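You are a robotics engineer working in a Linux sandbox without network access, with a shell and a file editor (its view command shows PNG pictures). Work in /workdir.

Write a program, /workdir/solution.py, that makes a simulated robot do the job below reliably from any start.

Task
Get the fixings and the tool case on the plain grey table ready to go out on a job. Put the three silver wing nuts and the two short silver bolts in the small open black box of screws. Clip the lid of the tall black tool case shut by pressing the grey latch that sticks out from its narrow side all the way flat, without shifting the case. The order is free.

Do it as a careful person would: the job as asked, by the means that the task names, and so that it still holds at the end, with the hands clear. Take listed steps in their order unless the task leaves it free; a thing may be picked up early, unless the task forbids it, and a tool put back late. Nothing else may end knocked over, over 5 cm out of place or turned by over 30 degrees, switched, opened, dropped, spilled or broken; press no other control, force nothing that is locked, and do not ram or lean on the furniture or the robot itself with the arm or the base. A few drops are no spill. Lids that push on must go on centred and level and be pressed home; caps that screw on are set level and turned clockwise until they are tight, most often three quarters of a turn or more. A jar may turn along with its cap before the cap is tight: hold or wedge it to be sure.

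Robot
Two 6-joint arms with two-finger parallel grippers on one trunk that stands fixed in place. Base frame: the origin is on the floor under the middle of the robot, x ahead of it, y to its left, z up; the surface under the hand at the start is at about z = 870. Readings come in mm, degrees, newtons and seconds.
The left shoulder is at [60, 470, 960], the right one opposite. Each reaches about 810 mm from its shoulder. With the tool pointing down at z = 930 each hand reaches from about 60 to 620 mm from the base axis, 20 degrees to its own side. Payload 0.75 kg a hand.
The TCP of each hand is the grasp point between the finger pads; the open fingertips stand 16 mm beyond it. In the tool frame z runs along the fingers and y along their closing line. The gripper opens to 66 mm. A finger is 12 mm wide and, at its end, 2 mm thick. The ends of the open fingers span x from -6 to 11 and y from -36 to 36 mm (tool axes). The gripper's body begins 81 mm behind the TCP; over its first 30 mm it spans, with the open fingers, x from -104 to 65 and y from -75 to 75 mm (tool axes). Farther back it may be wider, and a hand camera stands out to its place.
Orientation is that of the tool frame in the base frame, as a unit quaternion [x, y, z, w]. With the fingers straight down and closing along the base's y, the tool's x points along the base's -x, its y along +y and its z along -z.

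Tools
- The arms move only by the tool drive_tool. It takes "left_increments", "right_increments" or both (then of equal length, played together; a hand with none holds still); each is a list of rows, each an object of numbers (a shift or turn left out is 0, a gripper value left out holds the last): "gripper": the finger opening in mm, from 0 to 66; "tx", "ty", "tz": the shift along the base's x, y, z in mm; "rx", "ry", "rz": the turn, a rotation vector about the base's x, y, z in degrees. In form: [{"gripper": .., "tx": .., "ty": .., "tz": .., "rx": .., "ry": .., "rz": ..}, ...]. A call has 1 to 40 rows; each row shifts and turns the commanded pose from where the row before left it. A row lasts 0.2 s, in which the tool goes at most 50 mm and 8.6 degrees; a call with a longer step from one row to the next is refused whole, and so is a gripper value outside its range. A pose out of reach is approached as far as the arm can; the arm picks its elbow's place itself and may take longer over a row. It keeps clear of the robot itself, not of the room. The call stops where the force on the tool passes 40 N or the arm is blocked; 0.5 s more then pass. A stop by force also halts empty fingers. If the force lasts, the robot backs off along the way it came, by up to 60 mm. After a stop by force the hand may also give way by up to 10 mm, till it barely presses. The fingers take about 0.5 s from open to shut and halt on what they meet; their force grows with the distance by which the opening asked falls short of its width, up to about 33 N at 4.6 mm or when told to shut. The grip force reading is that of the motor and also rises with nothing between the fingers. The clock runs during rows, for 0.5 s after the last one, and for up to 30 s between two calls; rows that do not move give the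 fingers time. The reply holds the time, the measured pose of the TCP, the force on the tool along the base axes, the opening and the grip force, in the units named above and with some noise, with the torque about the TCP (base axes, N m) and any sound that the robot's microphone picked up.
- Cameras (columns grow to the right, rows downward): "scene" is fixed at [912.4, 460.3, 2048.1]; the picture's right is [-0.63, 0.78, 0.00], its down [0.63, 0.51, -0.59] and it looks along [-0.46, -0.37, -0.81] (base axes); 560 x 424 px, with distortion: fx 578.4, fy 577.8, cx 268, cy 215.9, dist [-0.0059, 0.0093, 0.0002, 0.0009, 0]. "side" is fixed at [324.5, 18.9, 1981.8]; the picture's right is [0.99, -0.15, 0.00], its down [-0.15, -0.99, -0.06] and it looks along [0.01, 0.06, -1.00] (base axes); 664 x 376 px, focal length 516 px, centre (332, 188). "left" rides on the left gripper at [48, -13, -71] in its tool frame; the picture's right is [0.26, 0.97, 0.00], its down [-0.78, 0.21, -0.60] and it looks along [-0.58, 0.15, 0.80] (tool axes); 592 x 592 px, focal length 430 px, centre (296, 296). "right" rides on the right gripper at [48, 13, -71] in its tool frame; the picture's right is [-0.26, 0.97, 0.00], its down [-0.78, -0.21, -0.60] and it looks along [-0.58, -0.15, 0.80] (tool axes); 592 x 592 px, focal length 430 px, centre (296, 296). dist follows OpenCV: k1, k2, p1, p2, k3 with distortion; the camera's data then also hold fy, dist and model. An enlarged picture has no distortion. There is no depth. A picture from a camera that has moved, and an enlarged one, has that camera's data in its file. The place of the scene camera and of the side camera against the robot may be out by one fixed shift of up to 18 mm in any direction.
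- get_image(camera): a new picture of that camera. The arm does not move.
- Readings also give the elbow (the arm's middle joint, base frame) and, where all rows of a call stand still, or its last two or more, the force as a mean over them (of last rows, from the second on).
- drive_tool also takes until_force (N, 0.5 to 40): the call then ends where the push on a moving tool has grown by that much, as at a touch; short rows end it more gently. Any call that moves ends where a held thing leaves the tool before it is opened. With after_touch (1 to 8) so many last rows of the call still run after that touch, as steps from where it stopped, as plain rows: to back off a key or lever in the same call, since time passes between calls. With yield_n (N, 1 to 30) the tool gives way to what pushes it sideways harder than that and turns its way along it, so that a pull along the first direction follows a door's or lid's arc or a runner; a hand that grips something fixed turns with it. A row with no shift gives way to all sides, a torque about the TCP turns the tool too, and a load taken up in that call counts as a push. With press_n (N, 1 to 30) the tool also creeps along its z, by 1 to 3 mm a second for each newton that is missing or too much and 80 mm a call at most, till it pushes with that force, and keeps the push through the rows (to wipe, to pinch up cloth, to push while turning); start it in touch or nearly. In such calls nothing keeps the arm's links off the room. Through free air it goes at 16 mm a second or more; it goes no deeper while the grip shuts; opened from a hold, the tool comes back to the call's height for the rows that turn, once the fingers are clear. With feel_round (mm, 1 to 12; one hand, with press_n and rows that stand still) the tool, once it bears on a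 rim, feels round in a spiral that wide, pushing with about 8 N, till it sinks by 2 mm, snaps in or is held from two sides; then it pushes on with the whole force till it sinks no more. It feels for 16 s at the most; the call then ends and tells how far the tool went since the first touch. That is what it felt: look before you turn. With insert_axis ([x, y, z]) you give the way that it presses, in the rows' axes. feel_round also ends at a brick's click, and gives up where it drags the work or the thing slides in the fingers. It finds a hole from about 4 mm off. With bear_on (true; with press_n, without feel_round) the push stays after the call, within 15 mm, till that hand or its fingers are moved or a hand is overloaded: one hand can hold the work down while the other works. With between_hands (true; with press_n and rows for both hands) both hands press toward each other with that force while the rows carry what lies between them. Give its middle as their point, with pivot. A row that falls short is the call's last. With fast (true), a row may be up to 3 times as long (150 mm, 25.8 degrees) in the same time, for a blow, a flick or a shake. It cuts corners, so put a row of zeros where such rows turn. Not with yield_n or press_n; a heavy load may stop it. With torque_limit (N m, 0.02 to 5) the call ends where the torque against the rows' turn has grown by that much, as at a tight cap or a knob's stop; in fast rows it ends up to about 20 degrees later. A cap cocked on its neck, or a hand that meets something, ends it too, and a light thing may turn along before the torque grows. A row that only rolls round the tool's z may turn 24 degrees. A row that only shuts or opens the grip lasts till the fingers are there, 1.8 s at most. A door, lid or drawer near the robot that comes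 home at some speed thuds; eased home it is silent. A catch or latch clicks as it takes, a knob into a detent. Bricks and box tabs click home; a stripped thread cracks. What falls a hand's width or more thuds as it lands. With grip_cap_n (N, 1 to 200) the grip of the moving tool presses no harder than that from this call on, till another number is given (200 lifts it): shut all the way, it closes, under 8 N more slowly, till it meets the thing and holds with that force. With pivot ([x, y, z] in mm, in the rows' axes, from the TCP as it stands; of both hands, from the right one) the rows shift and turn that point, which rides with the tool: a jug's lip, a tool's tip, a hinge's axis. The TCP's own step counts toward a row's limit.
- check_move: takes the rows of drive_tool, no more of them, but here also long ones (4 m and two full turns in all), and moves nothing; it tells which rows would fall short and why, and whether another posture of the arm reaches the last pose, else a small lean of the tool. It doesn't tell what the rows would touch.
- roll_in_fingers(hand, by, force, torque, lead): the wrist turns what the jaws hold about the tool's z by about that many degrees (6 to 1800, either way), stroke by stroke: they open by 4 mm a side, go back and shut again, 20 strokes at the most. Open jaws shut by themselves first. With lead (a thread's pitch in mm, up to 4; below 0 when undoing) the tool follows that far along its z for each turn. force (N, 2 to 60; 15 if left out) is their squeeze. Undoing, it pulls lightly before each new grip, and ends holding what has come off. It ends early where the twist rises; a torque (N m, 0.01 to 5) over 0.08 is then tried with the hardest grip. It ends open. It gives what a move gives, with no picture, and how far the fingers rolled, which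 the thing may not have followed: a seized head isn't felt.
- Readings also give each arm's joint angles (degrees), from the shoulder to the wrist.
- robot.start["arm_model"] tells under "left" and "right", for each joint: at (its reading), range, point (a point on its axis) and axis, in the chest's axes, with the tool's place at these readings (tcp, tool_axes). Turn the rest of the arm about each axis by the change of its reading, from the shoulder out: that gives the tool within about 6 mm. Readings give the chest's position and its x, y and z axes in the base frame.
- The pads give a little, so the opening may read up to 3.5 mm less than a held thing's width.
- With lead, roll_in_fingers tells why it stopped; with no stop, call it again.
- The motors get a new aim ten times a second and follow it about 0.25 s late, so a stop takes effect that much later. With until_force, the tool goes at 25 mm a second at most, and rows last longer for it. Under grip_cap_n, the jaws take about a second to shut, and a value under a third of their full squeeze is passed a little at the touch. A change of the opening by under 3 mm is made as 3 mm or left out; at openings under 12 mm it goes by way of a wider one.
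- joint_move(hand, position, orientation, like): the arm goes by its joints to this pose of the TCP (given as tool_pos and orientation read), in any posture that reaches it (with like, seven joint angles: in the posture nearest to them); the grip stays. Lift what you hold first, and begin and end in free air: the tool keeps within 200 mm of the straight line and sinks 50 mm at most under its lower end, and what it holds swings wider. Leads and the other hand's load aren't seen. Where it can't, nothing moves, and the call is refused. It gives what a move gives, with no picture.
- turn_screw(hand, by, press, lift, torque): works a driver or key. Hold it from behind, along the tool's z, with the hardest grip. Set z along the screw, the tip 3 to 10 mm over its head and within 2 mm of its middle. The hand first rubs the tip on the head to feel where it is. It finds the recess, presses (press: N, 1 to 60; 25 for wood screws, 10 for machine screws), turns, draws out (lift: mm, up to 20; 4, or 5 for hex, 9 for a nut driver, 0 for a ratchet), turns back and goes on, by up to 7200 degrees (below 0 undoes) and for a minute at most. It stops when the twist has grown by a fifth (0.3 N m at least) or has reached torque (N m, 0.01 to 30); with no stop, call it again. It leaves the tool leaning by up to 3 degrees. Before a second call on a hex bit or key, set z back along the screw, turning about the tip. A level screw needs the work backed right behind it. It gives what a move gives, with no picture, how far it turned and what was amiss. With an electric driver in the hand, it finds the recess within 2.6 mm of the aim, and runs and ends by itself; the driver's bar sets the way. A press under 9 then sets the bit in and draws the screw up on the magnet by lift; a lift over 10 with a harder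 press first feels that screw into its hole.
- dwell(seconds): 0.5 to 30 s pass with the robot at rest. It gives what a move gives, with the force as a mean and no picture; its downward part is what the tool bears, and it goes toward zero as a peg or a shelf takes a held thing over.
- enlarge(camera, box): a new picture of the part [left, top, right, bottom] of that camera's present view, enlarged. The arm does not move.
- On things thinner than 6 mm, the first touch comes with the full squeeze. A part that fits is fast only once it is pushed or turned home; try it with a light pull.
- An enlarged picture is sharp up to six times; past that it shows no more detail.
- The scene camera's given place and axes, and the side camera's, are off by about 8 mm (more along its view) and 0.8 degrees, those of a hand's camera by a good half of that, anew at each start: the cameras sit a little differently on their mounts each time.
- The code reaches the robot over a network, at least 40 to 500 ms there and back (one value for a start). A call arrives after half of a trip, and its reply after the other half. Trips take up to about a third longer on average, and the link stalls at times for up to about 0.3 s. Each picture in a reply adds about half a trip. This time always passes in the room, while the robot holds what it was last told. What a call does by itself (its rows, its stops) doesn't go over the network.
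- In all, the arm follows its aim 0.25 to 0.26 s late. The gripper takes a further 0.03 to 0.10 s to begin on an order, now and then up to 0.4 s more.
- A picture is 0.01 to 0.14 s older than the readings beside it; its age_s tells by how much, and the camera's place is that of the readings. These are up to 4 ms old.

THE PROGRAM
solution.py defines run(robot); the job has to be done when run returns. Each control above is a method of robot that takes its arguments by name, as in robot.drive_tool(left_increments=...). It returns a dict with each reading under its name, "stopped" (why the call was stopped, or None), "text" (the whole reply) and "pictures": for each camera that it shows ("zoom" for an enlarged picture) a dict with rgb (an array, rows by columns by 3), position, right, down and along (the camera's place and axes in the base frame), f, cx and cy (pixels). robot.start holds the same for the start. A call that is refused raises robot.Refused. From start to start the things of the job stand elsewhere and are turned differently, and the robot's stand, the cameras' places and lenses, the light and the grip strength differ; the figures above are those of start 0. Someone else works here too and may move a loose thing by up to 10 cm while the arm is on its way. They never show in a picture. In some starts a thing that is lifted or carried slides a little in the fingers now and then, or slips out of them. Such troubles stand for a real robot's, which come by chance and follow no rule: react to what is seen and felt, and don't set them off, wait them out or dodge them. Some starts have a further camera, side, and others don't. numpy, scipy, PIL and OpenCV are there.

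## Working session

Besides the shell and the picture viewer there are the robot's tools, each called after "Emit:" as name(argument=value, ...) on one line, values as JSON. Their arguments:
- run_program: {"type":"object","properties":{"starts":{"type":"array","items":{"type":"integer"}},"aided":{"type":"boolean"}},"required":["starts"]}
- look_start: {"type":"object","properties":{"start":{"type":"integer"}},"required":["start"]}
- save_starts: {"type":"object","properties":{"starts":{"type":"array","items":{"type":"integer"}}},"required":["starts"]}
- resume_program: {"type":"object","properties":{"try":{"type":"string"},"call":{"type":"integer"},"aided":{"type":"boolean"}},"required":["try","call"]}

Start 0 reads:
t: 0.0
left_tool_pos: [297.3, 295.2, 1178.4]
left_orientation: [0.0, 1.0, 0.002, -0.002]
left_wrist_force: [-0.1, 0.4, -0.6]
left_torque: [0.04, 0.09, 0.04]
left_gripper_width: 66.0
left_gripper_force: 0.0
left_joint angles: [36.4, -7.9, 0.0, 75.8, 0.0, 112.5, 36.3]
left_elbow: [74.1, 459.0, 1265.1]
right_tool_pos: [300.4, -470.1, 1158.1]
right_orientation: [-0.002, 1.0, -0.001, -0.004]
right_wrist_force: [-0.7, 0.7, 0.4]
right_torque: [0.03, -0.03, -0.01]
right_gripper_width: 66.0
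right_gripper_force: 0.0
right_joint angles: [0.0, -19.2, 0.0, 90.8, -0.1, 108.9, -0.2]
right_elbow: [16.9, -470.0, 1263.0]
chest position: [-0.1, -0.1, 960.0]
chest axes: [[1.0, 0.0, 0.0], [0.0, 1.0, 0.0], [0.0, 0.0, 1.0]]
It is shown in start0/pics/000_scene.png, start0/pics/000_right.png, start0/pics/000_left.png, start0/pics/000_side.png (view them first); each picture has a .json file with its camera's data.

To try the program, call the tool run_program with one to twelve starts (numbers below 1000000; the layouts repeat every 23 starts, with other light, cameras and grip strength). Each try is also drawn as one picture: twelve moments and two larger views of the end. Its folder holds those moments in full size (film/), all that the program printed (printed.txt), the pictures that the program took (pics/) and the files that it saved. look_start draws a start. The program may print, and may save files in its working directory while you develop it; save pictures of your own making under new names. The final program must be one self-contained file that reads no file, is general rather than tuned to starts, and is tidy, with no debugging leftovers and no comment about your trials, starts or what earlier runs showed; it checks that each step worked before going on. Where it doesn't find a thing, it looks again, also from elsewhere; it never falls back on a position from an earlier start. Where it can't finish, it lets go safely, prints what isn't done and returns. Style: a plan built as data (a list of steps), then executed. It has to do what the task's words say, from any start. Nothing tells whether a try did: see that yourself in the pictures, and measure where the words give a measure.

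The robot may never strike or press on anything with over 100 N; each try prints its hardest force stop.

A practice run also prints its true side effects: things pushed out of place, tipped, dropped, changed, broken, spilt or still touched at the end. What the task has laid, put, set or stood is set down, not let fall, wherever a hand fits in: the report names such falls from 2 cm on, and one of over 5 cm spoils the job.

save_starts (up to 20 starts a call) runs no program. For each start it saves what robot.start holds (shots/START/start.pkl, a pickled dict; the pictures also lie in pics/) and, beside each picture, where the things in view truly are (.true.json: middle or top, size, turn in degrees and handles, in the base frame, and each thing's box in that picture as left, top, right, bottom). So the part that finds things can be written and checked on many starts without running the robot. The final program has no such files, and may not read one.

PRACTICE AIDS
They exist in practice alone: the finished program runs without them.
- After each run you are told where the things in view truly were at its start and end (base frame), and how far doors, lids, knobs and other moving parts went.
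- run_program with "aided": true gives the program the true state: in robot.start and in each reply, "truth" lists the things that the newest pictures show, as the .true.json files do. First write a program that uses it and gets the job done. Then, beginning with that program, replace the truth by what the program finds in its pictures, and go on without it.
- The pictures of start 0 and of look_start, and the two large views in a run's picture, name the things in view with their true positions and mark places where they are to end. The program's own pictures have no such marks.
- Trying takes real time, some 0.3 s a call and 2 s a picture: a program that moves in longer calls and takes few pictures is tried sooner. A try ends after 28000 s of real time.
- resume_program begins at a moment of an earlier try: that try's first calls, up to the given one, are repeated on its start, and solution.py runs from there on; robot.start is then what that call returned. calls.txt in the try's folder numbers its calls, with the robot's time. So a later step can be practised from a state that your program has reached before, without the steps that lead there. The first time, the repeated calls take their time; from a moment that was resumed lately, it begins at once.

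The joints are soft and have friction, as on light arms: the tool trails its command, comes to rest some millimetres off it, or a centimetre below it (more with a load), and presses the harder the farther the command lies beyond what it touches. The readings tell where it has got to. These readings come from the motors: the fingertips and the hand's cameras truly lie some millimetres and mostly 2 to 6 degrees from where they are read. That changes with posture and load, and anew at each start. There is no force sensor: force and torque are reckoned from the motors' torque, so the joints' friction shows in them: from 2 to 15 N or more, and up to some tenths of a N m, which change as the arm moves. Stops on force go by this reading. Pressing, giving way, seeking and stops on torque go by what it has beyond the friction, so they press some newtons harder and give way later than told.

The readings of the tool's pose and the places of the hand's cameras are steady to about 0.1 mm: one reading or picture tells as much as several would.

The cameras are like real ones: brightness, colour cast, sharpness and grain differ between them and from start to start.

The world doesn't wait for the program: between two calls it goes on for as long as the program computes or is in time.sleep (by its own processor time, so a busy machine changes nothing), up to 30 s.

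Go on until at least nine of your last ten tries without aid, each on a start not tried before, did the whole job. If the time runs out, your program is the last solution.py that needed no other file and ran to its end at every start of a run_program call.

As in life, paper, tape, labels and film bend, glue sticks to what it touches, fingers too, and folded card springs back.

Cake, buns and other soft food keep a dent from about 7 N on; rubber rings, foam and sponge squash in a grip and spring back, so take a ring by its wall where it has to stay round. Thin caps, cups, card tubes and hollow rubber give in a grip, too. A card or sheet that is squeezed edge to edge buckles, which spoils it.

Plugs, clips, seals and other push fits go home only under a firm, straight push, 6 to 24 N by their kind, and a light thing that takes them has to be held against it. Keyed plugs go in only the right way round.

```bash
cd /workdir; ls -laR . | head -50; nproc; free -g; python3 -c "import sys, numpy, scipy, cv2; print(sys.version, numpy.__version__, scipy.__version__, cv2.__version__)"; pip list 2>/dev/null | head -60
```

```text
.:
total 16
drwxr-xr-x  4 agent agent 4096 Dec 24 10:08 .
drwxr-xr-x 22 root  root  4096 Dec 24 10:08 ..
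drwxr-xr-x  2 agent agent 4096 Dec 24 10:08 pics
drwxr-xr-x  3 agent agent 4096 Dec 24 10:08 start0

./pics:
total 8
drwxr-xr-x 2 agent agent 4096 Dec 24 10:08 .
drwxr-xr-x 4 agent agent 4096 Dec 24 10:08 ..

./start0:
total 12
drwxr-xr-x 3 agent agent 4096 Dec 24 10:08 .
drwxr-xr-x 4 agent agent 4096 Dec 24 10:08 ..
drwxr-xr-x 2 agent agent 4096 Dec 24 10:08 pics

./start0/pics:
total 1540
drwxr-xr-x 2 agent agent   4096 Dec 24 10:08 .
drwxr-xr-x 3 agent agent   4096 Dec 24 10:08 ..
-rw-r--r-- 1 agent agent    194 Jan  1  1970 000_left.json
-rw-r--r-- 1 agent agent 488617 Jan  1  1970 000_left.png
-rw-r--r-- 1 agent agent    198 Jan  1  1970 000_right.json
-rw-r--r-- 1 agent agent 366013 Jan  1  1970 000_right.png
-rw-r--r-- 1 agent agent    273 Jan  1  1970 000_scene.json
-rw-r--r-- 1 agent agent 353056 Jan  1  1970 000_scene.png
-rw-r--r-- 1 agent agent    195 Jan  1  1970 000_side.json
-rw-r--r-- 1 agent agent 335549 Jan  1  1970 000_side.png
2
               total        used        free      shared  buff/cache   available
Mem:               3           0           3           0           0           3
Swap:              0           0           0
3.13.15 (main, Aug  5 2026, 12:25:43) [GCC 15.3.0] 2.3.5 1.16.1 4.12.0
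```

View /workdir/start0/pics/000_scene.png

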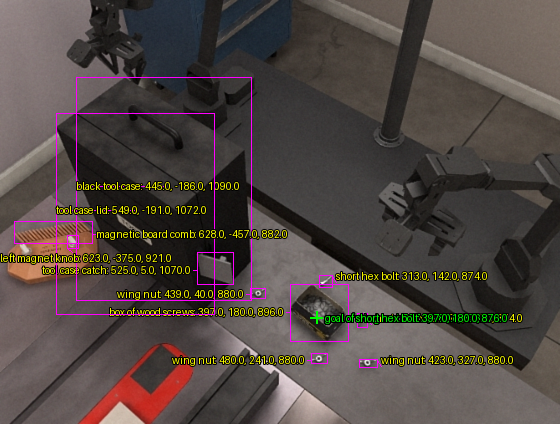

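View /workdir/start0/pics/000_right.png

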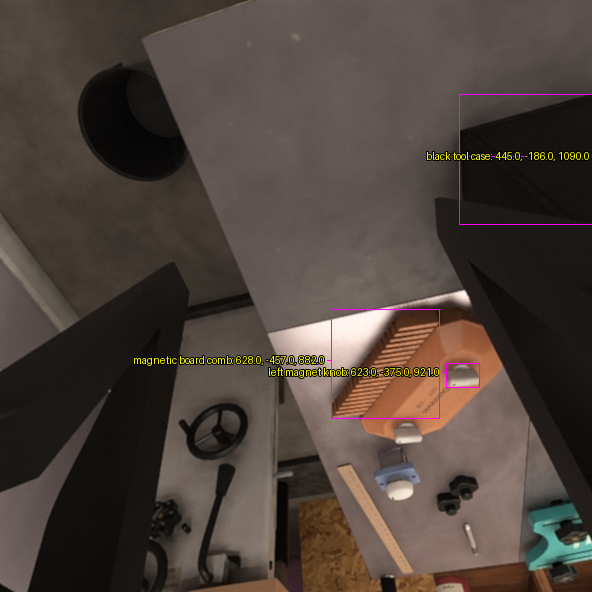

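View /workdir/start0/pics/000_left.png

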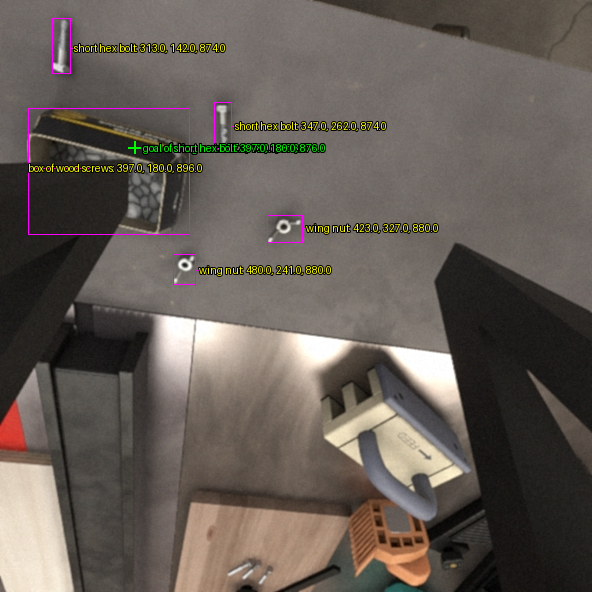

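View /workdir/start0/pics/000_side.png

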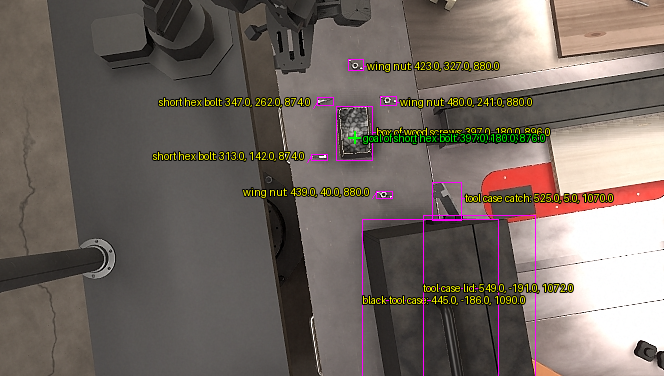

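Emit:
save_starts(starts=[0,1,2,3,4,5,6,7,8,9,10,11])

```text
shots/0: start.pkl, pics/000_scene.true.json, pics/000_right.true.json, pics/000_left.true.json, pics/000_side.true.json
shots/1: start.pkl, pics/000_scene.true.json, pics/000_right.true.json, pics/000_left.true.json, pics/000_side.true.json
shots/2: start.pkl, pics/000_scene.true.json, pics/000_right.true.json, pics/000_left.true.json, pics/000_side.true.json
shots/3: start.pkl, pics/000_scene.true.json, pics/000_right.true.json, pics/000_left.true.json, pics/000_side.true.json
shots/4: start.pkl, pics/000_scene.true.json, pics/000_right.true.json, pics/000_left.true.json, pics/000_side.true.json
shots/5: start.pkl, pics/000_scene.true.json, pics/000_right.true.json, pics/000_left.true.json, pics/000_side.true.json
shots/6: start.pkl, pics/000_scene.true.json, pics/000_right.true.json, pics/000_left.true.json, pics/000_side.true.json
shots/7: start.pkl, pics/000_scene.true.json, pics/000_right.true.json, pics/000_left.true.json, pics/000_side.true.json
shots/8: start.pkl, pics/000_scene.true.json, pics/000_right.true.json, pics/000_left.true.json, pics/000_side.true.json
shots/9: start.pkl, pics/000_scene.true.json, pics/000_right.true.json, pics/000_left.true.json, pics/000_side.true.json
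shots/10: start.pkl, pics/000_scene.true.json, pics/000_right.true.json, pics/000_left.true.json, pics/000_side.true.json
shots/11: start.pkl, pics/000_scene.true.json, pics/000_right.true.json, pics/000_left.true.json, pics/000_side.true.json
```

```bash
cd /workdir; cat start0/pics/*.json; ls -R | head -80
```

```text
{"position": [249.6, 283.0, 1250.2], "right": [-0.2565, 0.9666, 0.0041], "down": [0.7782, 0.204, 0.594], "along": [0.5733, 0.1555, -0.8044], "f": 429.8, "cx": 296.0, "cy": 296.0, "age_s": 0.055}{"position": [253.8, -457.4, 1229.6], "right": [0.2528, 0.9675, -0.0038], "down": [0.7803, -0.2015, 0.592], "along": [0.5721, -0.1526, -0.8058], "f": 429.8, "cx": 296.0, "cy": 296.0, "age_s": 0.022}{"position": [912.4, 460.3, 2048.1], "right": [-0.6301, 0.7765, 0.0], "down": [0.6292, 0.5106, -0.5859], "along": [-0.455, -0.3692, -0.8104], "f": 578.4, "cx": 268.0, "cy": 215.9, "fy": 577.8, "dist": [-0.0059, 0.0093, 0.0002, 0.0009, 0], "model": "radial", "age_s": 0.031}{"position": [324.5, 18.9, 1981.8], "right": [0.9883, -0.1528, 0.0], "down": [-0.1525, -0.9866, -0.0579], "along": [0.0088, 0.0572, -0.9983], "f": 516.5, "cx": 332.0, "cy": 188.0, "age_s": 0.051}.:
pics
shots
start0

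./pics:

./shots:
0
1
10
11
2
3
4
5
6
7
8
9

./shots/0:
pics
start.pkl

./shots/0/pics:
000_left.json
000_left.png
000_left.true.json
000_right.json
000_right.png
000_right.true.json
000_scene.json
000_scene.png
000_scene.true.json
000_side.json
000_side.png
000_side.true.json

./shots/1:
pics
start.pkl

./shots/1/pics:
000_left.json
000_left.png
000_left.true.json
000_right.json
000_right.png
000_right.true.json
000_scene.json
000_scene.png
000_scene.true.json
000_side.json
000_side.png
000_side.true.json

./shots/10:
pics
start.pkl

./shots/10/pics:
000_left.json
000_left.png
000_left.true.json
000_right.json
000_right.png
000_right.true.json
000_scene.json
000_scene.png
000_scene.true.json
000_side.json
000_side.png
000_side.true.json

./shots/11:
pics
start.pkl

./shots/11/pics:
```

```bash
cd /workdir; cat shots/0/pics/000_scene.true.json; echo; cat shots/0/pics/000_side.true.json; echo; python3 -c "
import pickle
s=pickle.load(open('shots/0/start.pkl','rb'))
for k,v in s.items():
    if k=='pictures':
        for c,p in v.items(): print(c,{a:(b if a!='rgb' else b.shape) for a,b in p.items()})
    else: print(k,':',v)
"
```

```text
{"time_s": 0.0, "things": [{"name": "wing nut", "centre": [480.0, 241.0, 880.0], "size": [38.0, 12.0, 19.0], "yaw": 153.0, "tilt": 0, "foot_top_z": [870.0, 889.0], "box": [311, 353, 327, 363]}, {"name": "box of wood screws", "centre": [397.0, 180.0, 896.0], "size": [112.0, 72.0, 52.0], "yaw": -94.0, "tilt": 0, "foot_top_z": [870.0, 922.0], "box": [290, 284, 348, 341]}, {"name": "wing nut", "centre": [423.0, 327.0, 880.0], "size": [38.0, 12.0, 19.0], "yaw": -45.0, "tilt": 0, "foot_top_z": [870.0, 889.0], "box": [359, 359, 377, 367]}, {"name": "wing nut", "centre": [439.0, 40.0, 880.0], "size": [38.0, 12.0, 19.0], "yaw": 153.0, "tilt": 0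, "foot_top_z": [870.0, 889.0], "box": [250, 288, 265, 298]}, {"name": "short hex bolt", "centre": [347.0, 262.0, 874.0], "size": [13.0, 11.0, 34.0], "yaw": -90.0, "tilt": 95, "foot_top_z": [865.0, 884.0], "box": [357, 313, 367, 327]}, {"name": "short hex bolt", "centre": [313.0, 142.0, 874.0], "size": [13.0, 11.0, 34.0], "yaw": -90.0, "tilt": 95, "foot_top_z": [865.0, 884.0], "box": [319, 275, 332, 287]}, {"name": "tool case catch", "centre": [525.0, 5.0, 1070.0], "handles": [[516.0, 35.0, 1070.0]], "moves": "turns", "axis": [0.0, 0.0, -1.0], "pivot": [532.0, -24.0, 1070.0], "now": 70.0, "shut_open": [0.0, 80.0], "box": [197, 252, 233, 284]}, {"name": "black tool case", "centre": [445.0, -186.0, 1090.0], "size": [328.0, 130.0, 441.0], "yaw": 90.0, "tilt": 0, "foot_top_z": [870.0, 1311.0], "handles": [[450.0, -190.0, 1300.0]], "box": [76, 77, 251, 300]}, {"name": "tool case lid", "centre": [549.0, -191.0, 1072.0], "moves": "turns", "axis": [0.0, 0.0, -1.0], "pivot": [511.0, -353.0, 1070.0], "now": 0.0, "shut_open": [0.0, 170.0], "box": [56, 113, 214, 314]}, {"name": "left magnet knob", "centre": [623.0, -375.0, 921.0], "handles": [[623.0, -375.0, 925.0]], "moves": "turns", "axis": [0.0, 0.0, -1.0], "pivot": [623.0, -375.0, 911.0], "now": 0.0, "shut_open": [0.0, 180.0], "box": [67, 235, 78, 248]}, {"name": "magnetic board comb", "centre": [628.0, -457.0, 882.0], "moves": "slides", "axis": [1.0, -0.08, 0.0], "now": 0.0, "shut_open": [0.0, 9.0], "box": [14, 221, 92, 243]}]}
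{"time_s": 0.0, "things": [{"name": "wing nut", "centre": [480.0, 241.0, 880.0], "size": [38.0, 12.0, 19.0], "yaw": 153.0, "tilt": 0, "foot_top_z": [870.0, 889.0], "box": [380, 96, 396, 105]}, {"name": "box of wood screws", "centre": [397.0, 180.0, 896.0], "size": [112.0, 72.0, 52.0], "yaw": -94.0, "tilt": 0, "foot_top_z": [870.0, 922.0], "box": [336, 106, 372, 160]}, {"name": "wing nut", "centre": [423.0, 327.0, 880.0], "size": [38.0, 12.0, 19.0], "yaw": -45.0, "tilt": 0, "foot_top_z": [870.0, 889.0], "box": [348, 59, 363, 70]}, {"name": "wing nut", "centre": [439.0, 40.0, 880.0], "size": [38.0, 12.0, 19.0], "yaw": 153.0, "tilt": 0, "foot_top_z": [870.0, 889.0], "box": [376, 191, 392, 198]}, {"name": "short hex bolt", "centre": [347.0, 262.0, 874.0], "size": [13.0, 11.0, 34.0], "yaw": -90.0, "tilt": 95, "foot_top_z": [865.0, 884.0], "box": [317, 97, 333, 105]}, {"name": "short hex bolt", "centre": [313.0, 142.0, 874.0], "size": [13.0, 11.0, 34.0], "yaw": -90.0, "tilt": 95, "foot_top_z": [865.0, 884.0], "box": [311, 154, 327, 160]}, {"name": "tool case catch", "centre": [525.0, 5.0, 1070.0], "handles": [[516.0, 35.0, 1070.0]], "moves": "turns", "axis": [0.0, 0.0, -1.0], "pivot": [532.0, -24.0, 1070.0], "now": 70.0, "shut_open": [0.0, 80.0], "box": [432, 182, 461, 220]}, {"name": "black tool case", "centre": [445.0, -186.0, 1090.0], "size": [328.0, 130.0, 441.0], "yaw": 90.0, "tilt": 0, "foot_top_z": [870.0, 1311.0], "handles": [[450.0, -190.0, 1300.0]], "box": [362, 219, 498, 376]}, {"name": "tool case lid", "centre": [549.0, -191.0, 1072.0], "moves": "turns", "axis": [0.0, 0.0, -1.0], "pivot": [511.0, -353.0, 1070.0], "now": 0.0, "shut_open": [0.0, 170.0], "box": [423, 215, 535, 376]}, {"name": "left magnet knob", "centre": [623.0, -375.0, 921.0], "handles": [[623.0, -375.0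, 925.0]], "moves": "turns", "axis": [0.0, 0.0, -1.0], "pivot": [623.0, -375.0, 911.0], "now": 0.0, "shut_open": [0.0, 180.0]}, {"name": "magnetic board comb", "centre": [628.0, -457.0, 882.0], "moves": "slides", "axis": [1.0, -0.08, 0.0], "now": 0.0, "shut_open": [0.0, 9.0]}]}
stopped : None
text : t: 0.0
left_tool_pos: [297.3, 295.2, 1178.4]
left_orientation: [0.0, 1.0, 0.002, -0.002]
left_wrist_force: [-0.1, 0.4, -0.6]
left_torque: [0.04, 0.09, 0.04]
left_gripper_width: 66.0
left_gripper_force: 0.0
left_joint angles: [36.4, -7.9, 0.0, 75.8, 0.0, 112.5, 36.3]
left_elbow: [74.1, 459.0, 1265.1]
right_tool_pos: [300.4, -470.1, 1158.1]
right_orientation: [-0.002, 1.0, -0.001, -0.004]
right_wrist_force: [-0.7, 0.7, 0.4]
right_torque: [0.03, -0.03, -0.01]
right_gripper_width: 66.0
right_gripper_force: 0.0
right_joint angles: [0.0, -19.2, 0.0, 90.8, -0.1, 108.9, -0.2]
right_elbow: [16.9, -470.0, 1263.0]
chest position: [-0.1, -0.1, 960.0]
chest axes: [[1.0, 0.0, 0.0], [0.0, 1.0, 0.0], [0.0, 0.0, 1.0]]
t : 0.0
left_tool_pos : [297.3, 295.2, 1178.4]
left_orientation : [0.0, 1.0, 0.002, -0.002]
left_wrist_force : [-0.1, 0.4, -0.6]
left_torque : [0.04, 0.09, 0.04]
left_gripper_width : 66.0
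left_gripper_force : 0.0
left_joint angles : [36.4, -7.9, 0.0, 75.8, 0.0, 112.5, 36.3]
left_elbow : [74.1, 459.0, 1265.1]
right_tool_pos : [300.4, -470.1, 1158.1]
right_orientation : [-0.002, 1.0, -0.001, -0.004]
right_wrist_force : [-0.7, 0.7, 0.4]
right_torque : [0.03, -0.03, -0.01]
right_gripper_width : 66.0
right_gripper_force : 0.0
right_joint angles : [0.0, -19.2, 0.0, 90.8, -0.1, 108.9, -0.2]
right_elbow : [16.9, -470.0, 1263.0]
chest position : [-0.1, -0.1, 960.0]
chest axes : [[1.0, 0.0, 0.0], [0.0, 1.0, 0.0], [0.0, 0.0, 1.0]]
scene {'position': array([ 912.4,  460.3, 2048.1]), 'right': array([-0.6301,  0.7765,  0.    ]), 'down': array([ 0.6292,  0.5106, -0.5859]), 'along': array([-0.455 , -0.3692, -0.8104]), 'f': 578.4, 'cx': 268.0, 'cy': 215.9, 'fy': 577.8, 'dist': array([-0.0059,  0.0093,  0.0002,  0.0009,  0.    ]), 'model': 'radial', 'age_s': 0.031, 'rgb': (424, 560, 3)}
right {'position': array([ 253.8, -457.4, 1229.6]), 'right': array([ 0.2528,  0.9675, -0.0038]), 'down': array([ 0.7803, -0.2015,  0.592 ]), 'along': array([ 0.5721, -0.1526, -0.8058]), 'f': 429.8, 'cx': 296.0, 'cy': 296.0, 'age_s': 0.022, 'rgb': (592, 592, 3)}
left {'position': array([ 249.6,  283. , 1250.2]), 'right': array([-0.2565,  0.9666,  0.0041]), 'down': array([0.7782, 0.204 , 0.594 ]), 'along': array([ 0.5733,  0.1555, -0.8044]), 'f': 429.8, 'cx': 296.0, 'cy': 296.0, 'age_s': 0.055, 'rgb': (592, 592, 3)}
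side {'position': array([ 324.5,   18.9, 1981.8]), 'right': array([ 0.9883, -0.1528,  0.    ]), 'down': array([-0.1525, -0.9866, -0.0579]), 'along': array([ 0.0088,  0.0572, -0.9983]), 'f': 516.5, 'cx': 332.0, 'cy': 188.0, 'age_s': 0.051, 'rgb': (376, 664, 3)}
arm_model : {'left': {'at': [36.38, -7.91, 0.0, 75.83, 0.01, 112.46, 36.35], 'range': [[-175.0, 175.0], [-104.0, 70.0], [0.0, 0.0], [2.0, 178.0], [-175.0, 175.0], [-105.0, 126.0], [-175.0, 175.0]], 'point': [[60.0, 470.0, -48.0], [60.0, 470.0, 0.0], [60.0, 470.0, 0.0], [74.3, 459.5, 305.3], [223.5, 349.6, 380.5], [298.1, 294.6, 418.1], [297.5, 295.0, 313.4]], 'axis': [[0.0, 0.0, -1.0], [0.5932, 0.8051, 0.0], [0.0, 0.0, 0.0], [0.5932, 0.8051, 0.0], [-0.746, 0.5497, -0.3759], [0.5933, 0.805, -0.0002], [0.0054, -0.0038, 1.0]], 'slides': [False, False, False, False, False, False, False], 'tcp': [297.1, 295.3, 218.4], 'tool_axes': [[-1.0, 0.0, 0.0046], [0.0, 1.0, 0.0038], [-0.0046, 0.0038, -1.0]]}, 'right': {'at': [0.04, -19.22, 0.0, 90.77, -0.08, 108.91, -0.2], 'range': [[-175.0, 175.0], [-104.0, 70.0], [0.0, 0.0], [2.0, 178.0], [-175.0, 175.0], [-105.0, 126.0], [-175.0, 175.0]], 'point': [[60.0, -470.0, -48.1], [60.0, -470.0, 0.0], [60.0, -470.0, 0.0], [17.5, -470.0, 302.9], [207.2, -469.9, 366.2], [302.0, -469.9, 397.9], [301.2, -470.0, 293.1]], 'axis': [[0.0, 0.0, 1.0], [-0.0006, 1.0, 0.0], [0.0, 0.0, 0.0], [-0.0006, 1.0, 0.0], [0.9486, 0.0006, 0.3166], [-0.0001, 1.0, -0.0014], [-0.0079, -0.0014, -1.0]], 'slides': [False, False, False, False, False, False, False], 'tcp': [300.5, -470.1, 198.1], 'tool_axes': [[-1.0, -0.0028, 0.0071], [-0.0028, 1.0, -0.0014], [-0.0071, -0.0014, -1.0]]}}
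```

Emit:
save_starts(starts=[12,13,14,15,16,17,18,19,20,21,22,23,24,25,26,27,28,29,30,31])

```text
shots/12: start.pkl, pics/000_scene.true.json, pics/000_right.true.json, pics/000_left.true.json, pics/000_side.true.json
shots/13: start.pkl, pics/000_scene.true.json, pics/000_right.true.json, pics/000_left.true.json, pics/000_side.true.json
shots/14: start.pkl, pics/000_scene.true.json, pics/000_right.true.json, pics/000_left.true.json, pics/000_side.true.json
shots/15: start.pkl, pics/000_scene.true.json, pics/000_right.true.json, pics/000_left.true.json, pics/000_side.true.json
shots/16: start.pkl, pics/000_scene.true.json, pics/000_right.true.json, pics/000_left.true.json, pics/000_side.true.json
shots/17: start.pkl, pics/000_scene.true.json, pics/000_right.true.json, pics/000_left.true.json, pics/000_side.true.json
shots/18: start.pkl, pics/000_scene.true.json, pics/000_right.true.json, pics/000_left.true.json, pics/000_side.true.json
shots/19: start.pkl, pics/000_scene.true.json, pics/000_right.true.json, pics/000_left.true.json, pics/000_side.true.json
shots/20: start.pkl, pics/000_scene.true.json, pics/000_right.true.json, pics/000_left.true.json, pics/000_side.true.json
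shots/21: start.pkl, pics/000_scene.true.json, pics/000_right.true.json, pics/000_left.true.json, pics/000_side.true.json
shots/22: start.pkl, pics/000_scene.true.json, pics/000_right.true.json, pics/000_left.true.json, pics/000_side.true.json
shots/23: start.pkl, pics/000_scene.true.json, pics/000_right.true.json, pics/000_left.true.json, pics/000_side.true.json
shots/24: start.pkl, pics/000_scene.true.json, pics/000_right.true.json, pics/000_left.true.json, pics/000_side.true.json
shots/25: start.pkl, pics/000_scene.true.json, pics/000_right.true.json, pics/000_left.true.json, pics/000_side.true.json
shots/26: start.pkl, pics/000_scene.true.json, pics/000_right.true.json, pics/000_left.true.json, pics/000_side.true.json
shots/27: start.pkl, pics/000_scene.true.json, pics/000_right.true.json, pics/000_left.true.json, pics/000_side.true.json
shots/28: start.pkl, pics/000_scene.true.json, pics/000_right.true.json, pics/000_left.true.json, pics/000_side.true.json
shots/29: start.pkl, pics/000_scene.true.json, pics/000_right.true.json, pics/000_left.true.json, pics/000_side.true.json
shots/30: start.pkl, pics/000_scene.true.json, pics/000_right.true.json, pics/000_left.true.json, pics/000_side.true.json
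shots/31: start.pkl, pics/000_scene.true.json, pics/000_right.true.json, pics/000_left.true.json, pics/000_side.true.json
```

```bash
cd /workdir; mkdir -p dev view; cat > dev/common.py <<'E'
import pickle, json, glob, os, numpy as np, cv2
def load(n):
    return pickle.load(open(f'/workdir/shots/{n}/start.pkl','rb'))
def truth(n):
    seen={}
    for f in sorted(glob.glob(f'/workdir/shots/{n}/pics/*.true.json')):
        for t in json.load(open(f))['things']:
            seen[(t['name'],tuple(t['centre']))]=t
    return list(seen.values())
def starts():
    return sorted(int(d) for d in os.listdir('/workdir/shots'))
def sheet(ims, cols, path, size=None):
    if size is None: size=(max(i.shape[1] for i in ims),max(i.shape[0] for i in ims))
    rows=(len(ims)+cols-1)//cols
    S=np.zeros((rows*size[1],cols*size[0],3),np.uint8)
    for k,i in enumerate(ims):
        s=min(size[0]/i.shape[1],size[1]/i.shape[0])
        if abs(s-1)>1e-3: i=cv2.resize(i,(int(i.shape[1]*s),int(i.shape[0]*s)),interpolation=cv2.INTER_AREA if s<1 else cv2.INTER_CUBIC)
        S[k//cols*size[1]:k//cols*size[1]+i.shape[0],k%cols*size[0]:k%cols*size[0]+i.shape[1]]=i
    cv2.imwrite(path,S[...,::-1])
def label(im,t):
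    im=np.ascontiguousarray(im).copy(); cv2.putText(im,str(t),(4,18),cv2.FONT_HERSHEY_SIMPLEX,0.6,(255,255,0),2); return im
E
cd dev; python3 -c "
from common import *
for n in starts():
    s=load(n); T=truth(n)
    print('==',n,list(s['pictures']),'L',s['left_tool_pos'],'R',s['right_tool_pos'], s['chest position'])
    for t in T:
        if t['name'] in('wing nut','short hex bolt','box of wood screws','black tool case'): print('   ',t['name'],t['centre'],t['size'],t['yaw'],t['tilt'],t['foot_top_z'])
        elif t['name']=='tool case catch': print('   catch',t['centre'],t['handles'],t['pivot'],t['axis'],t['now'])
    print('    other:',sorted(set(t['name'] for t in T)-{'wing nut','short hex bolt','box of wood screws','black tool case','tool case catch'}))
" > ../view/truth.txt; head -130 ../view/truth.txt
```

```text
== 0 ['scene', 'right', 'left', 'side'] L [297.3, 295.2, 1178.4] R [300.4, -470.1, 1158.1] [-0.1, -0.1, 960.0]
    wing nut [480.0, 241.0, 880.0] [38.0, 12.0, 19.0] 153.0 0 [870.0, 889.0]
    box of wood screws [397.0, 180.0, 896.0] [112.0, 72.0, 52.0] -94.0 0 [870.0, 922.0]
    wing nut [423.0, 327.0, 880.0] [38.0, 12.0, 19.0] -45.0 0 [870.0, 889.0]
    wing nut [439.0, 40.0, 880.0] [38.0, 12.0, 19.0] 153.0 0 [870.0, 889.0]
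    short hex bolt [347.0, 262.0, 874.0] [13.0, 11.0, 34.0] -90.0 95 [865.0, 884.0]
    short hex bolt [313.0, 142.0, 874.0] [13.0, 11.0, 34.0] -90.0 95 [865.0, 884.0]
   catch [525.0, 5.0, 1070.0] [[516.0, 35.0, 1070.0]] [532.0, -24.0, 1070.0] [0.0, 0.0, -1.0] 70.0
    black tool case [445.0, -186.0, 1090.0] [328.0, 130.0, 441.0] 90.0 0 [870.0, 1311.0]
    other: ['left magnet knob', 'magnetic board comb', 'tool case lid']
== 1 ['scene', 'right', 'left', 'side'] L [277.7, 221.1, 1177.1] R [300.8, -469.5, 1158.2] [0.0, -0.1, 960.0]
    wing nut [278.0, 261.0, 880.0] [38.0, 12.0, 19.0] 55.0 0 [870.0, 889.0]
    box of wood screws [488.0, 158.0, 896.0] [112.0, 72.0, 52.0] 36.0 0 [870.0, 922.0]
    wing nut [421.0, 343.0, 880.0] [38.0, 12.0, 19.0] 61.0 0 [870.0, 889.0]
    wing nut [367.0, 92.0, 880.0] [38.0, 12.0, 19.0] 101.0 0 [870.0, 889.0]
    short hex bolt [347.0, 262.0, 874.0] [13.0, 11.0, 34.0] -90.0 95 [865.0, 884.0]
    short hex bolt [313.0, 142.0, 874.0] [13.0, 11.0, 34.0] -90.0 95 [865.0, 884.0]
   catch [525.0, 5.0, 1070.0] [[516.0, 35.0, 1070.0]] [532.0, -24.0, 1070.0] [0.0, 0.0, -1.0] 70.0
    black tool case [445.0, -186.0, 1090.0] [328.0, 130.0, 441.0] 90.0 0 [870.0, 1311.0]
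    other: ['left magnet knob', 'magnetic board comb', 'tool case lid']
== 2 ['scene', 'right', 'left', 'side'] L [286.6, 305.5, 1177.9] R [300.7, -470.3, 1157.9] [0.1, 0.1, 959.9]
    wing nut [382.0, 376.0, 880.0] [38.0, 12.0, 19.0] -3.0 0 [870.0, 889.0]
    box of wood screws [478.0, 122.0, 896.0] [112.0, 72.0, 52.0] -121.0 0 [870.0, 922.0]
    wing nut [492.0, 299.0, 880.0] [38.0, 12.0, 19.0] -98.0 0 [870.0, 889.0]
    wing nut [373.0, 51.0, 880.0] [38.0, 12.0, 19.0] 130.0 0 [870.0, 889.0]
    short hex bolt [347.0, 262.0, 874.0] [13.0, 11.0, 34.0] -90.0 95 [865.0, 884.0]
    short hex bolt [313.0, 142.0, 874.0] [13.0, 11.0, 34.0] -90.0 95 [865.0, 884.0]
   catch [525.0, 5.0, 1070.0] [[516.0, 35.0, 1070.0]] [532.0, -24.0, 1070.0] [0.0, 0.0, -1.0] 70.0
    black tool case [445.0, -186.0, 1090.0] [328.0, 130.0, 441.0] 90.0 0 [870.0, 1311.0]
    other: ['left magnet knob', 'magnetic board comb', 'tool case lid']
== 3 ['scene', 'right', 'left', 'side'] L [257.5, 133.2, 1177.0] R [268.2, -110.8, 1176.4] [-0.0, -0.1, 960.0]
    wing nut [503.0, 97.0, 880.0] [38.0, 12.0, 19.0] 48.0 0 [870.0, 889.0]
    box of wood screws [422.0, 40.0, 896.0] [112.0, 72.0, 52.0] 108.0 0 [870.0, 922.0]
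    wing nut [388.0, 235.0, 880.0] [38.0, 12.0, 19.0] 142.0 0 [870.0, 889.0]
    wing nut [485.0, -73.0, 880.0] [38.0, 12.0, 19.0] -130.0 0 [870.0, 889.0]
    short hex bolt [347.0, 162.0, 874.0] [13.0, 11.0, 34.0] -90.0 95 [865.0, 884.0]
    short hex bolt [313.0, 42.0, 874.0] [13.0, 11.0, 34.0] -90.0 95 [865.0, 884.0]
   catch [528.0, -95.0, 1070.0] [[520.0, -65.0, 1070.0]] [535.0, -125.0, 1070.0] [0.0, 0.0, -1.0] 70.0
    black tool case [445.0, -286.0, 1090.0] [328.0, 130.0, 441.0] 90.0 0 [870.0, 1311.0]
    other: ['tool case lid']
== 4 ['scene', 'right', 'left', 'side'] L [295.1, 195.6, 1177.0] R [300.2, -470.0, 1158.6] [0.1, -0.1, 960.1]
    wing nut [366.0, 254.0, 880.0] [38.0, 12.0, 19.0] 135.0 0 [870.0, 889.0]
    box of wood screws [482.0, 55.0, 896.0] [112.0, 72.0, 52.0] 121.0 0 [870.0, 922.0]
    wing nut [571.0, 279.0, 880.0] [38.0, 12.0, 19.0] 20.0 0 [870.0, 889.0]
    wing nut [426.0, -41.0, 880.0] [38.0, 12.0, 19.0] -177.0 0 [870.0, 889.0]
    short hex bolt [397.0, 162.0, 874.0] [13.0, 11.0, 34.0] -90.0 95 [865.0, 884.0]
    short hex bolt [363.0, 42.0, 874.0] [13.0, 11.0, 34.0] -90.0 95 [865.0, 884.0]
   catch [575.0, -95.0, 1070.0] [[566.0, -65.0, 1070.0]] [582.0, -124.0, 1070.0] [0.0, 0.0, -1.0] 70.0
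    black tool case [495.0, -286.0, 1090.0] [328.0, 130.0, 441.0] 90.0 0 [870.0, 1311.0]
    other: ['left magnet knob', 'tool case lid']
== 5 ['scene', 'right', 'left', 'side'] L [280.4, 311.6, 1178.6] R [300.4, -470.0, 1158.5] [0.0, -0.0, 959.9]
    wing nut [443.0, 356.0, 880.0] [38.0, 12.0, 19.0] 105.0 0 [870.0, 889.0]
    box of wood screws [450.0, 234.0, 896.0] [112.0, 72.0, 52.0] -10.0 0 [870.0, 922.0]
    wing nut [517.0, 352.0, 880.0] [38.0, 12.0, 19.0] 55.0 0 [870.0, 889.0]
    wing nut [521.0, 90.0, 880.0] [38.0, 12.0, 19.0] 149.0 0 [870.0, 889.0]
    short hex bolt [347.0, 262.0, 874.0] [13.0, 11.0, 34.0] -90.0 95 [865.0, 884.0]
    short hex bolt [313.0, 142.0, 874.0] [13.0, 11.0, 34.0] -90.0 95 [865.0, 884.0]
   catch [525.0, 5.0, 1070.0] [[516.0, 35.0, 1070.0]] [532.0, -24.0, 1070.0] [0.0, 0.0, -1.0] 70.0
    black tool case [445.0, -186.0, 1090.0] [328.0, 130.0, 441.0] 90.0 0 [870.0, 1311.0]
    other: ['left magnet knob', 'magnetic board comb', 'tool case lid']
== 6 ['scene', 'right', 'left', 'side'] L [270.6, 228.0, 1177.7] R [300.5, -470.5, 1158.2] [-0.2, -0.0, 960.0]
    wing nut [360.0, 352.0, 880.0] [38.0, 12.0, 19.0] -28.0 0 [870.0, 889.0]
    box of wood screws [500.0, 151.0, 896.0] [112.0, 72.0, 52.0] 41.0 0 [870.0, 922.0]
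    wing nut [455.0, 379.0, 880.0] [38.0, 12.0, 19.0] -54.0 0 [870.0, 889.0]
    wing nut [447.0, 12.0, 880.0] [38.0, 12.0, 19.0] 96.0 0 [870.0, 889.0]
    short hex bolt [347.0, 262.0, 874.0] [13.0, 11.0, 34.0] -90.0 95 [865.0, 884.0]
    short hex bolt [313.0, 142.0, 874.0] [13.0, 11.0, 34.0] -90.0 95 [865.0, 884.0]
   catch [525.0, 5.0, 1070.0] [[516.0, 35.0, 1070.0]] [532.0, -24.0, 1070.0] [0.0, 0.0, -1.0] 70.0
    black tool case [445.0, -186.0, 1090.0] [328.0, 130.0, 441.0] 90.0 0 [870.0, 1311.0]
    other: ['left magnet knob', 'magnetic board comb', 'tool case lid']
== 7 ['scene', 'right', 'left', 'side'] L [256.8, 135.9, 1176.7] R [300.5, -470.1, 1158.5] [0.1, -0.0, 960.1]
    wing nut [276.0, 148.0, 880.0] [38.0, 12.0, 19.0] 145.0 0 [870.0, 889.0]
    box of wood screws [396.0, 88.0, 896.0] [112.0, 72.0, 52.0] -103.0 0 [870.0, 922.0]
    wing nut [413.0, 248.0, 880.0] [38.0, 12.0, 19.0] 100.0 0 [870.0, 889.0]
    wing nut [504.0, -26.0, 880.0] [38.0, 12.0, 19.0] -37.0 0 [870.0, 889.0]
    short hex bolt [347.0, 212.0, 874.0] [13.0, 11.0, 34.0] -90.0 95 [865.0, 884.0]
    short hex bolt [313.0, 92.0, 874.0] [13.0, 11.0, 34.0] -90.0 95 [865.0, 884.0]
   catch [525.0, -45.0, 1070.0] [[516.0, -15.0, 1070.0]] [532.0, -74.0, 1070.0] [0.0, 0.0, -1.0] 70.0
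    black tool case [445.0, -236.0, 1090.0] [328.0, 130.0, 441.0] 90.0 0 [870.0, 1311.0]
    other: ['left magnet knob', 'magnetic board comb', 'tool case lid']
== 8 ['scene', 'right', 'left', 'side'] L [282.2, 213.8, 1177.3] R [300.7, -469.9, 1158.0] [-0.1, 0.2, 959.8]
    wing nut [431.0, 285.0, 880.0] [38.0, 12.0, 19.0] 113.0 0 [870.0, 889.0]
    box of wood screws [491.0, 107.0, 896.0] [112.0, 72.0, 52.0] -15.0 0 [870.0, 922.0]
    wing nut [512.0, 198.0, 880.0] [38.0, 12.0, 19.0] -107.0 0 [870.0, 889.0]
    wing nut [477.0, 4.0, 880.0] [38.0, 12.0, 19.0] 10.0 0 [870.0, 889.0]
    short hex bolt [347.0, 212.0, 874.0] [13.0, 11.0, 34.0] -90.0 95 [865.0, 884.0]
    short hex bolt [313.0, 92.0, 874.0] [13.0, 11.0, 34.0] -90.0 95 [865.0, 884.0]
   catch [525.0, -45.0, 1070.0] [[516.0, -15.0, 1070.0]] [532.0, -74.0, 1070.0] [0.0, 0.0, -1.0] 70.0
    black tool case [445.0, -236.0, 1090.0] [328.0, 130.0, 441.0] 90.0 0 [870.0, 1311.0]
    other: ['left magnet knob', 'magnetic board comb', 'tool case lid']
== 9 ['scene', 'right', 'left', 'side'] L [302.4, 185.6, 1176.9] R [286.4, -551.8, 1158.5] [-0.0, -0.1, 959.9]
    wing nut [420.0, 279.0, 880.0] [38.0, 12.0, 19.0] 136.0 0 [870.0, 889.0]
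    box of wood screws [459.0, 23.0, 896.0] [112.0, 72.0, 52.0] 91.0 0 [870.0, 922.0]
    wing nut [431.0, 175.0, 880.0] [38.0, 12.0, 19.0] -24.0 0 [870.0, 889.0]
    wing nut [308.0, -49.0, 880.0] [38.0, 12.0, 19.0] -145.0 0 [870.0, 889.0]
    short hex bolt [297.0, 162.0, 874.0] [13.0, 11.0, 34.0] -90.0 95 [865.0, 884.0]
    short hex bolt [263.0, 42.0, 874.0] [13.0, 11.0, 34.0] -90.0 95 [865.0, 884.0]
   catch [475.0, -95.0, 1070.0] [[466.0, -65.0, 1070.0]] [482.0, -124.0, 1070.0] [0.0, 0.0, -1.0] 70.0
    black tool case [395.0, -286.0, 1090.0] [328.0, 130.0, 441.0] 90.0 0 [870.0, 1311.0]
    other: ['large magnetic feather board', 'left magnet knob', 'magnetic board comb', 'right magnet knob', 'tool case lid']
== 10 ['scene', 'right', 'left', 'side'] L [267.0, 114.0, 1176.7] R [285.8, -552.6, 1158.1] [0.2, 0.0, 960.0]
    wing nut [290.0, 84.0, 880.0] [38.0, 12.0, 19.0] 7.0 0 [870.0, 889.0]
    box of wood screws [443.0, 133.0, 896.0] [112.0, 72.0, 52.0] 104.0 0 [870.0, 922.0]
    wing nut [471.0, 261.0, 880.0] [38.0, 12.0, 19.0] -73.0 0 [870.0, 889.0]
    wing nut [416.0, -62.0, 880.0] [38.0, 12.0, 19.0] 81.0 0 [870.0, 889.0]
    short hex bolt [297.0, 162.0, 874.0] [13.0, 11.0, 34.0] -90.0 95 [865.0, 884.0]
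    short hex bolt [263.0, 42.0, 874.0] [13.0, 11.0, 34.0] -90.0 95 [865.0, 884.0]
   catch [475.0, -95.0, 1070.0] [[466.0, -65.0, 1070.0]] [482.0, -124.0, 1070.0] [0.0, 0.0, -1.0] 70.0
    black tool case [395.0, -286.0, 1090.0] [328.0, 130.0, 441.0] 90.0 0 [870.0, 1311.0]
    other: ['large magnetic feather board', 'left magnet knob', 'magnetic board comb', 'right magnet knob', 'tool case lid']
== 11 ['scene', 'right', 'left', 'side'] L [255.1, 138.0, 1177.0] R [286.2, -552.0, 1157.6] [0.2, -0.0, 959.9]
    wing nut [380.0, 209.0, 880.0] [38.0, 12.0, 19.0] 33.0 0 [870.0, 889.0]
    box of wood screws [444.0, 73.0, 896.0] [112.0, 72.0, 52.0] 4.0 0 [870.0, 922.0]
    wing nut [433.0, 255.0, 880.0] [38.0, 12.0, 19.0] -159.0 0 [870.0, 889.0]
    wing nut [365.0, -7.0, 880.0] [38.0, 12.0, 19.0] 97.0 0 [870.0, 889.0]
    short hex bolt [347.0, 162.0, 874.0] [13.0, 11.0, 34.0] -90.0 95 [865.0, 884.0]
    short hex bolt [313.0, 42.0, 874.0] [13.0, 11.0, 34.0] -90.0 95 [865.0, 884.0]
   catch [525.0, -95.0, 1070.0] [[516.0, -65.0, 1070.0]] [532.0, -124.0, 1070.0] [0.0, 0.0, -1.0] 70.0
    black tool case [445.0, -286.0, 1090.0] [328.0, 130.0, 441.0] 90.0 0 [870.0, 1311.0]
    other: ['left magnet knob', 'magnetic board comb', 'tool case lid']
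== 12 ['scene', 'right', 'left', 'side'] L [259.6, 129.4, 1177.1] R [286.5, -552.0, 1157.7] [0.1, -0.1, 960.1]
    wing nut [456.0, 239.0, 880.0] [38.0, 12.0, 19.0] 12.0 0 [870.0, 889.0]
    box of wood screws [416.0, 27.0, 896.0] [112.0, 72.0, 52.0] 154.0 0 [870.0, 922.0]
    wing nut [507.0, 172.0, 880.0] [38.0, 12.0, 19.0] 33.0 0 [870.0, 889.0]
    wing nut [413.0, -67.0, 880.0] [38.0, 12.0, 19.0] 49.0 0 [870.0, 889.0]
    short hex bolt [347.0, 162.0, 874.0] [13.0, 11.0, 34.0] -90.0 95 [865.0, 884.0]
    short hex bolt [313.0, 42.0, 874.0] [13.0, 11.0, 34.0] -90.0 95 [865.0, 884.0]
   catch [525.0, -95.0, 1070.0] [[516.0, -65.0, 1070.0]] [532.0, -124.0, 1070.0] [0.0, 0.0, -1.0] 70.0
    black tool case [445.0, -286.0, 1090.0] [328.0, 130.0, 441.0] 90.0 0 [870.0, 1311.0]
    other: ['left magnet knob', 'magnetic board comb', 'tool case lid']
```

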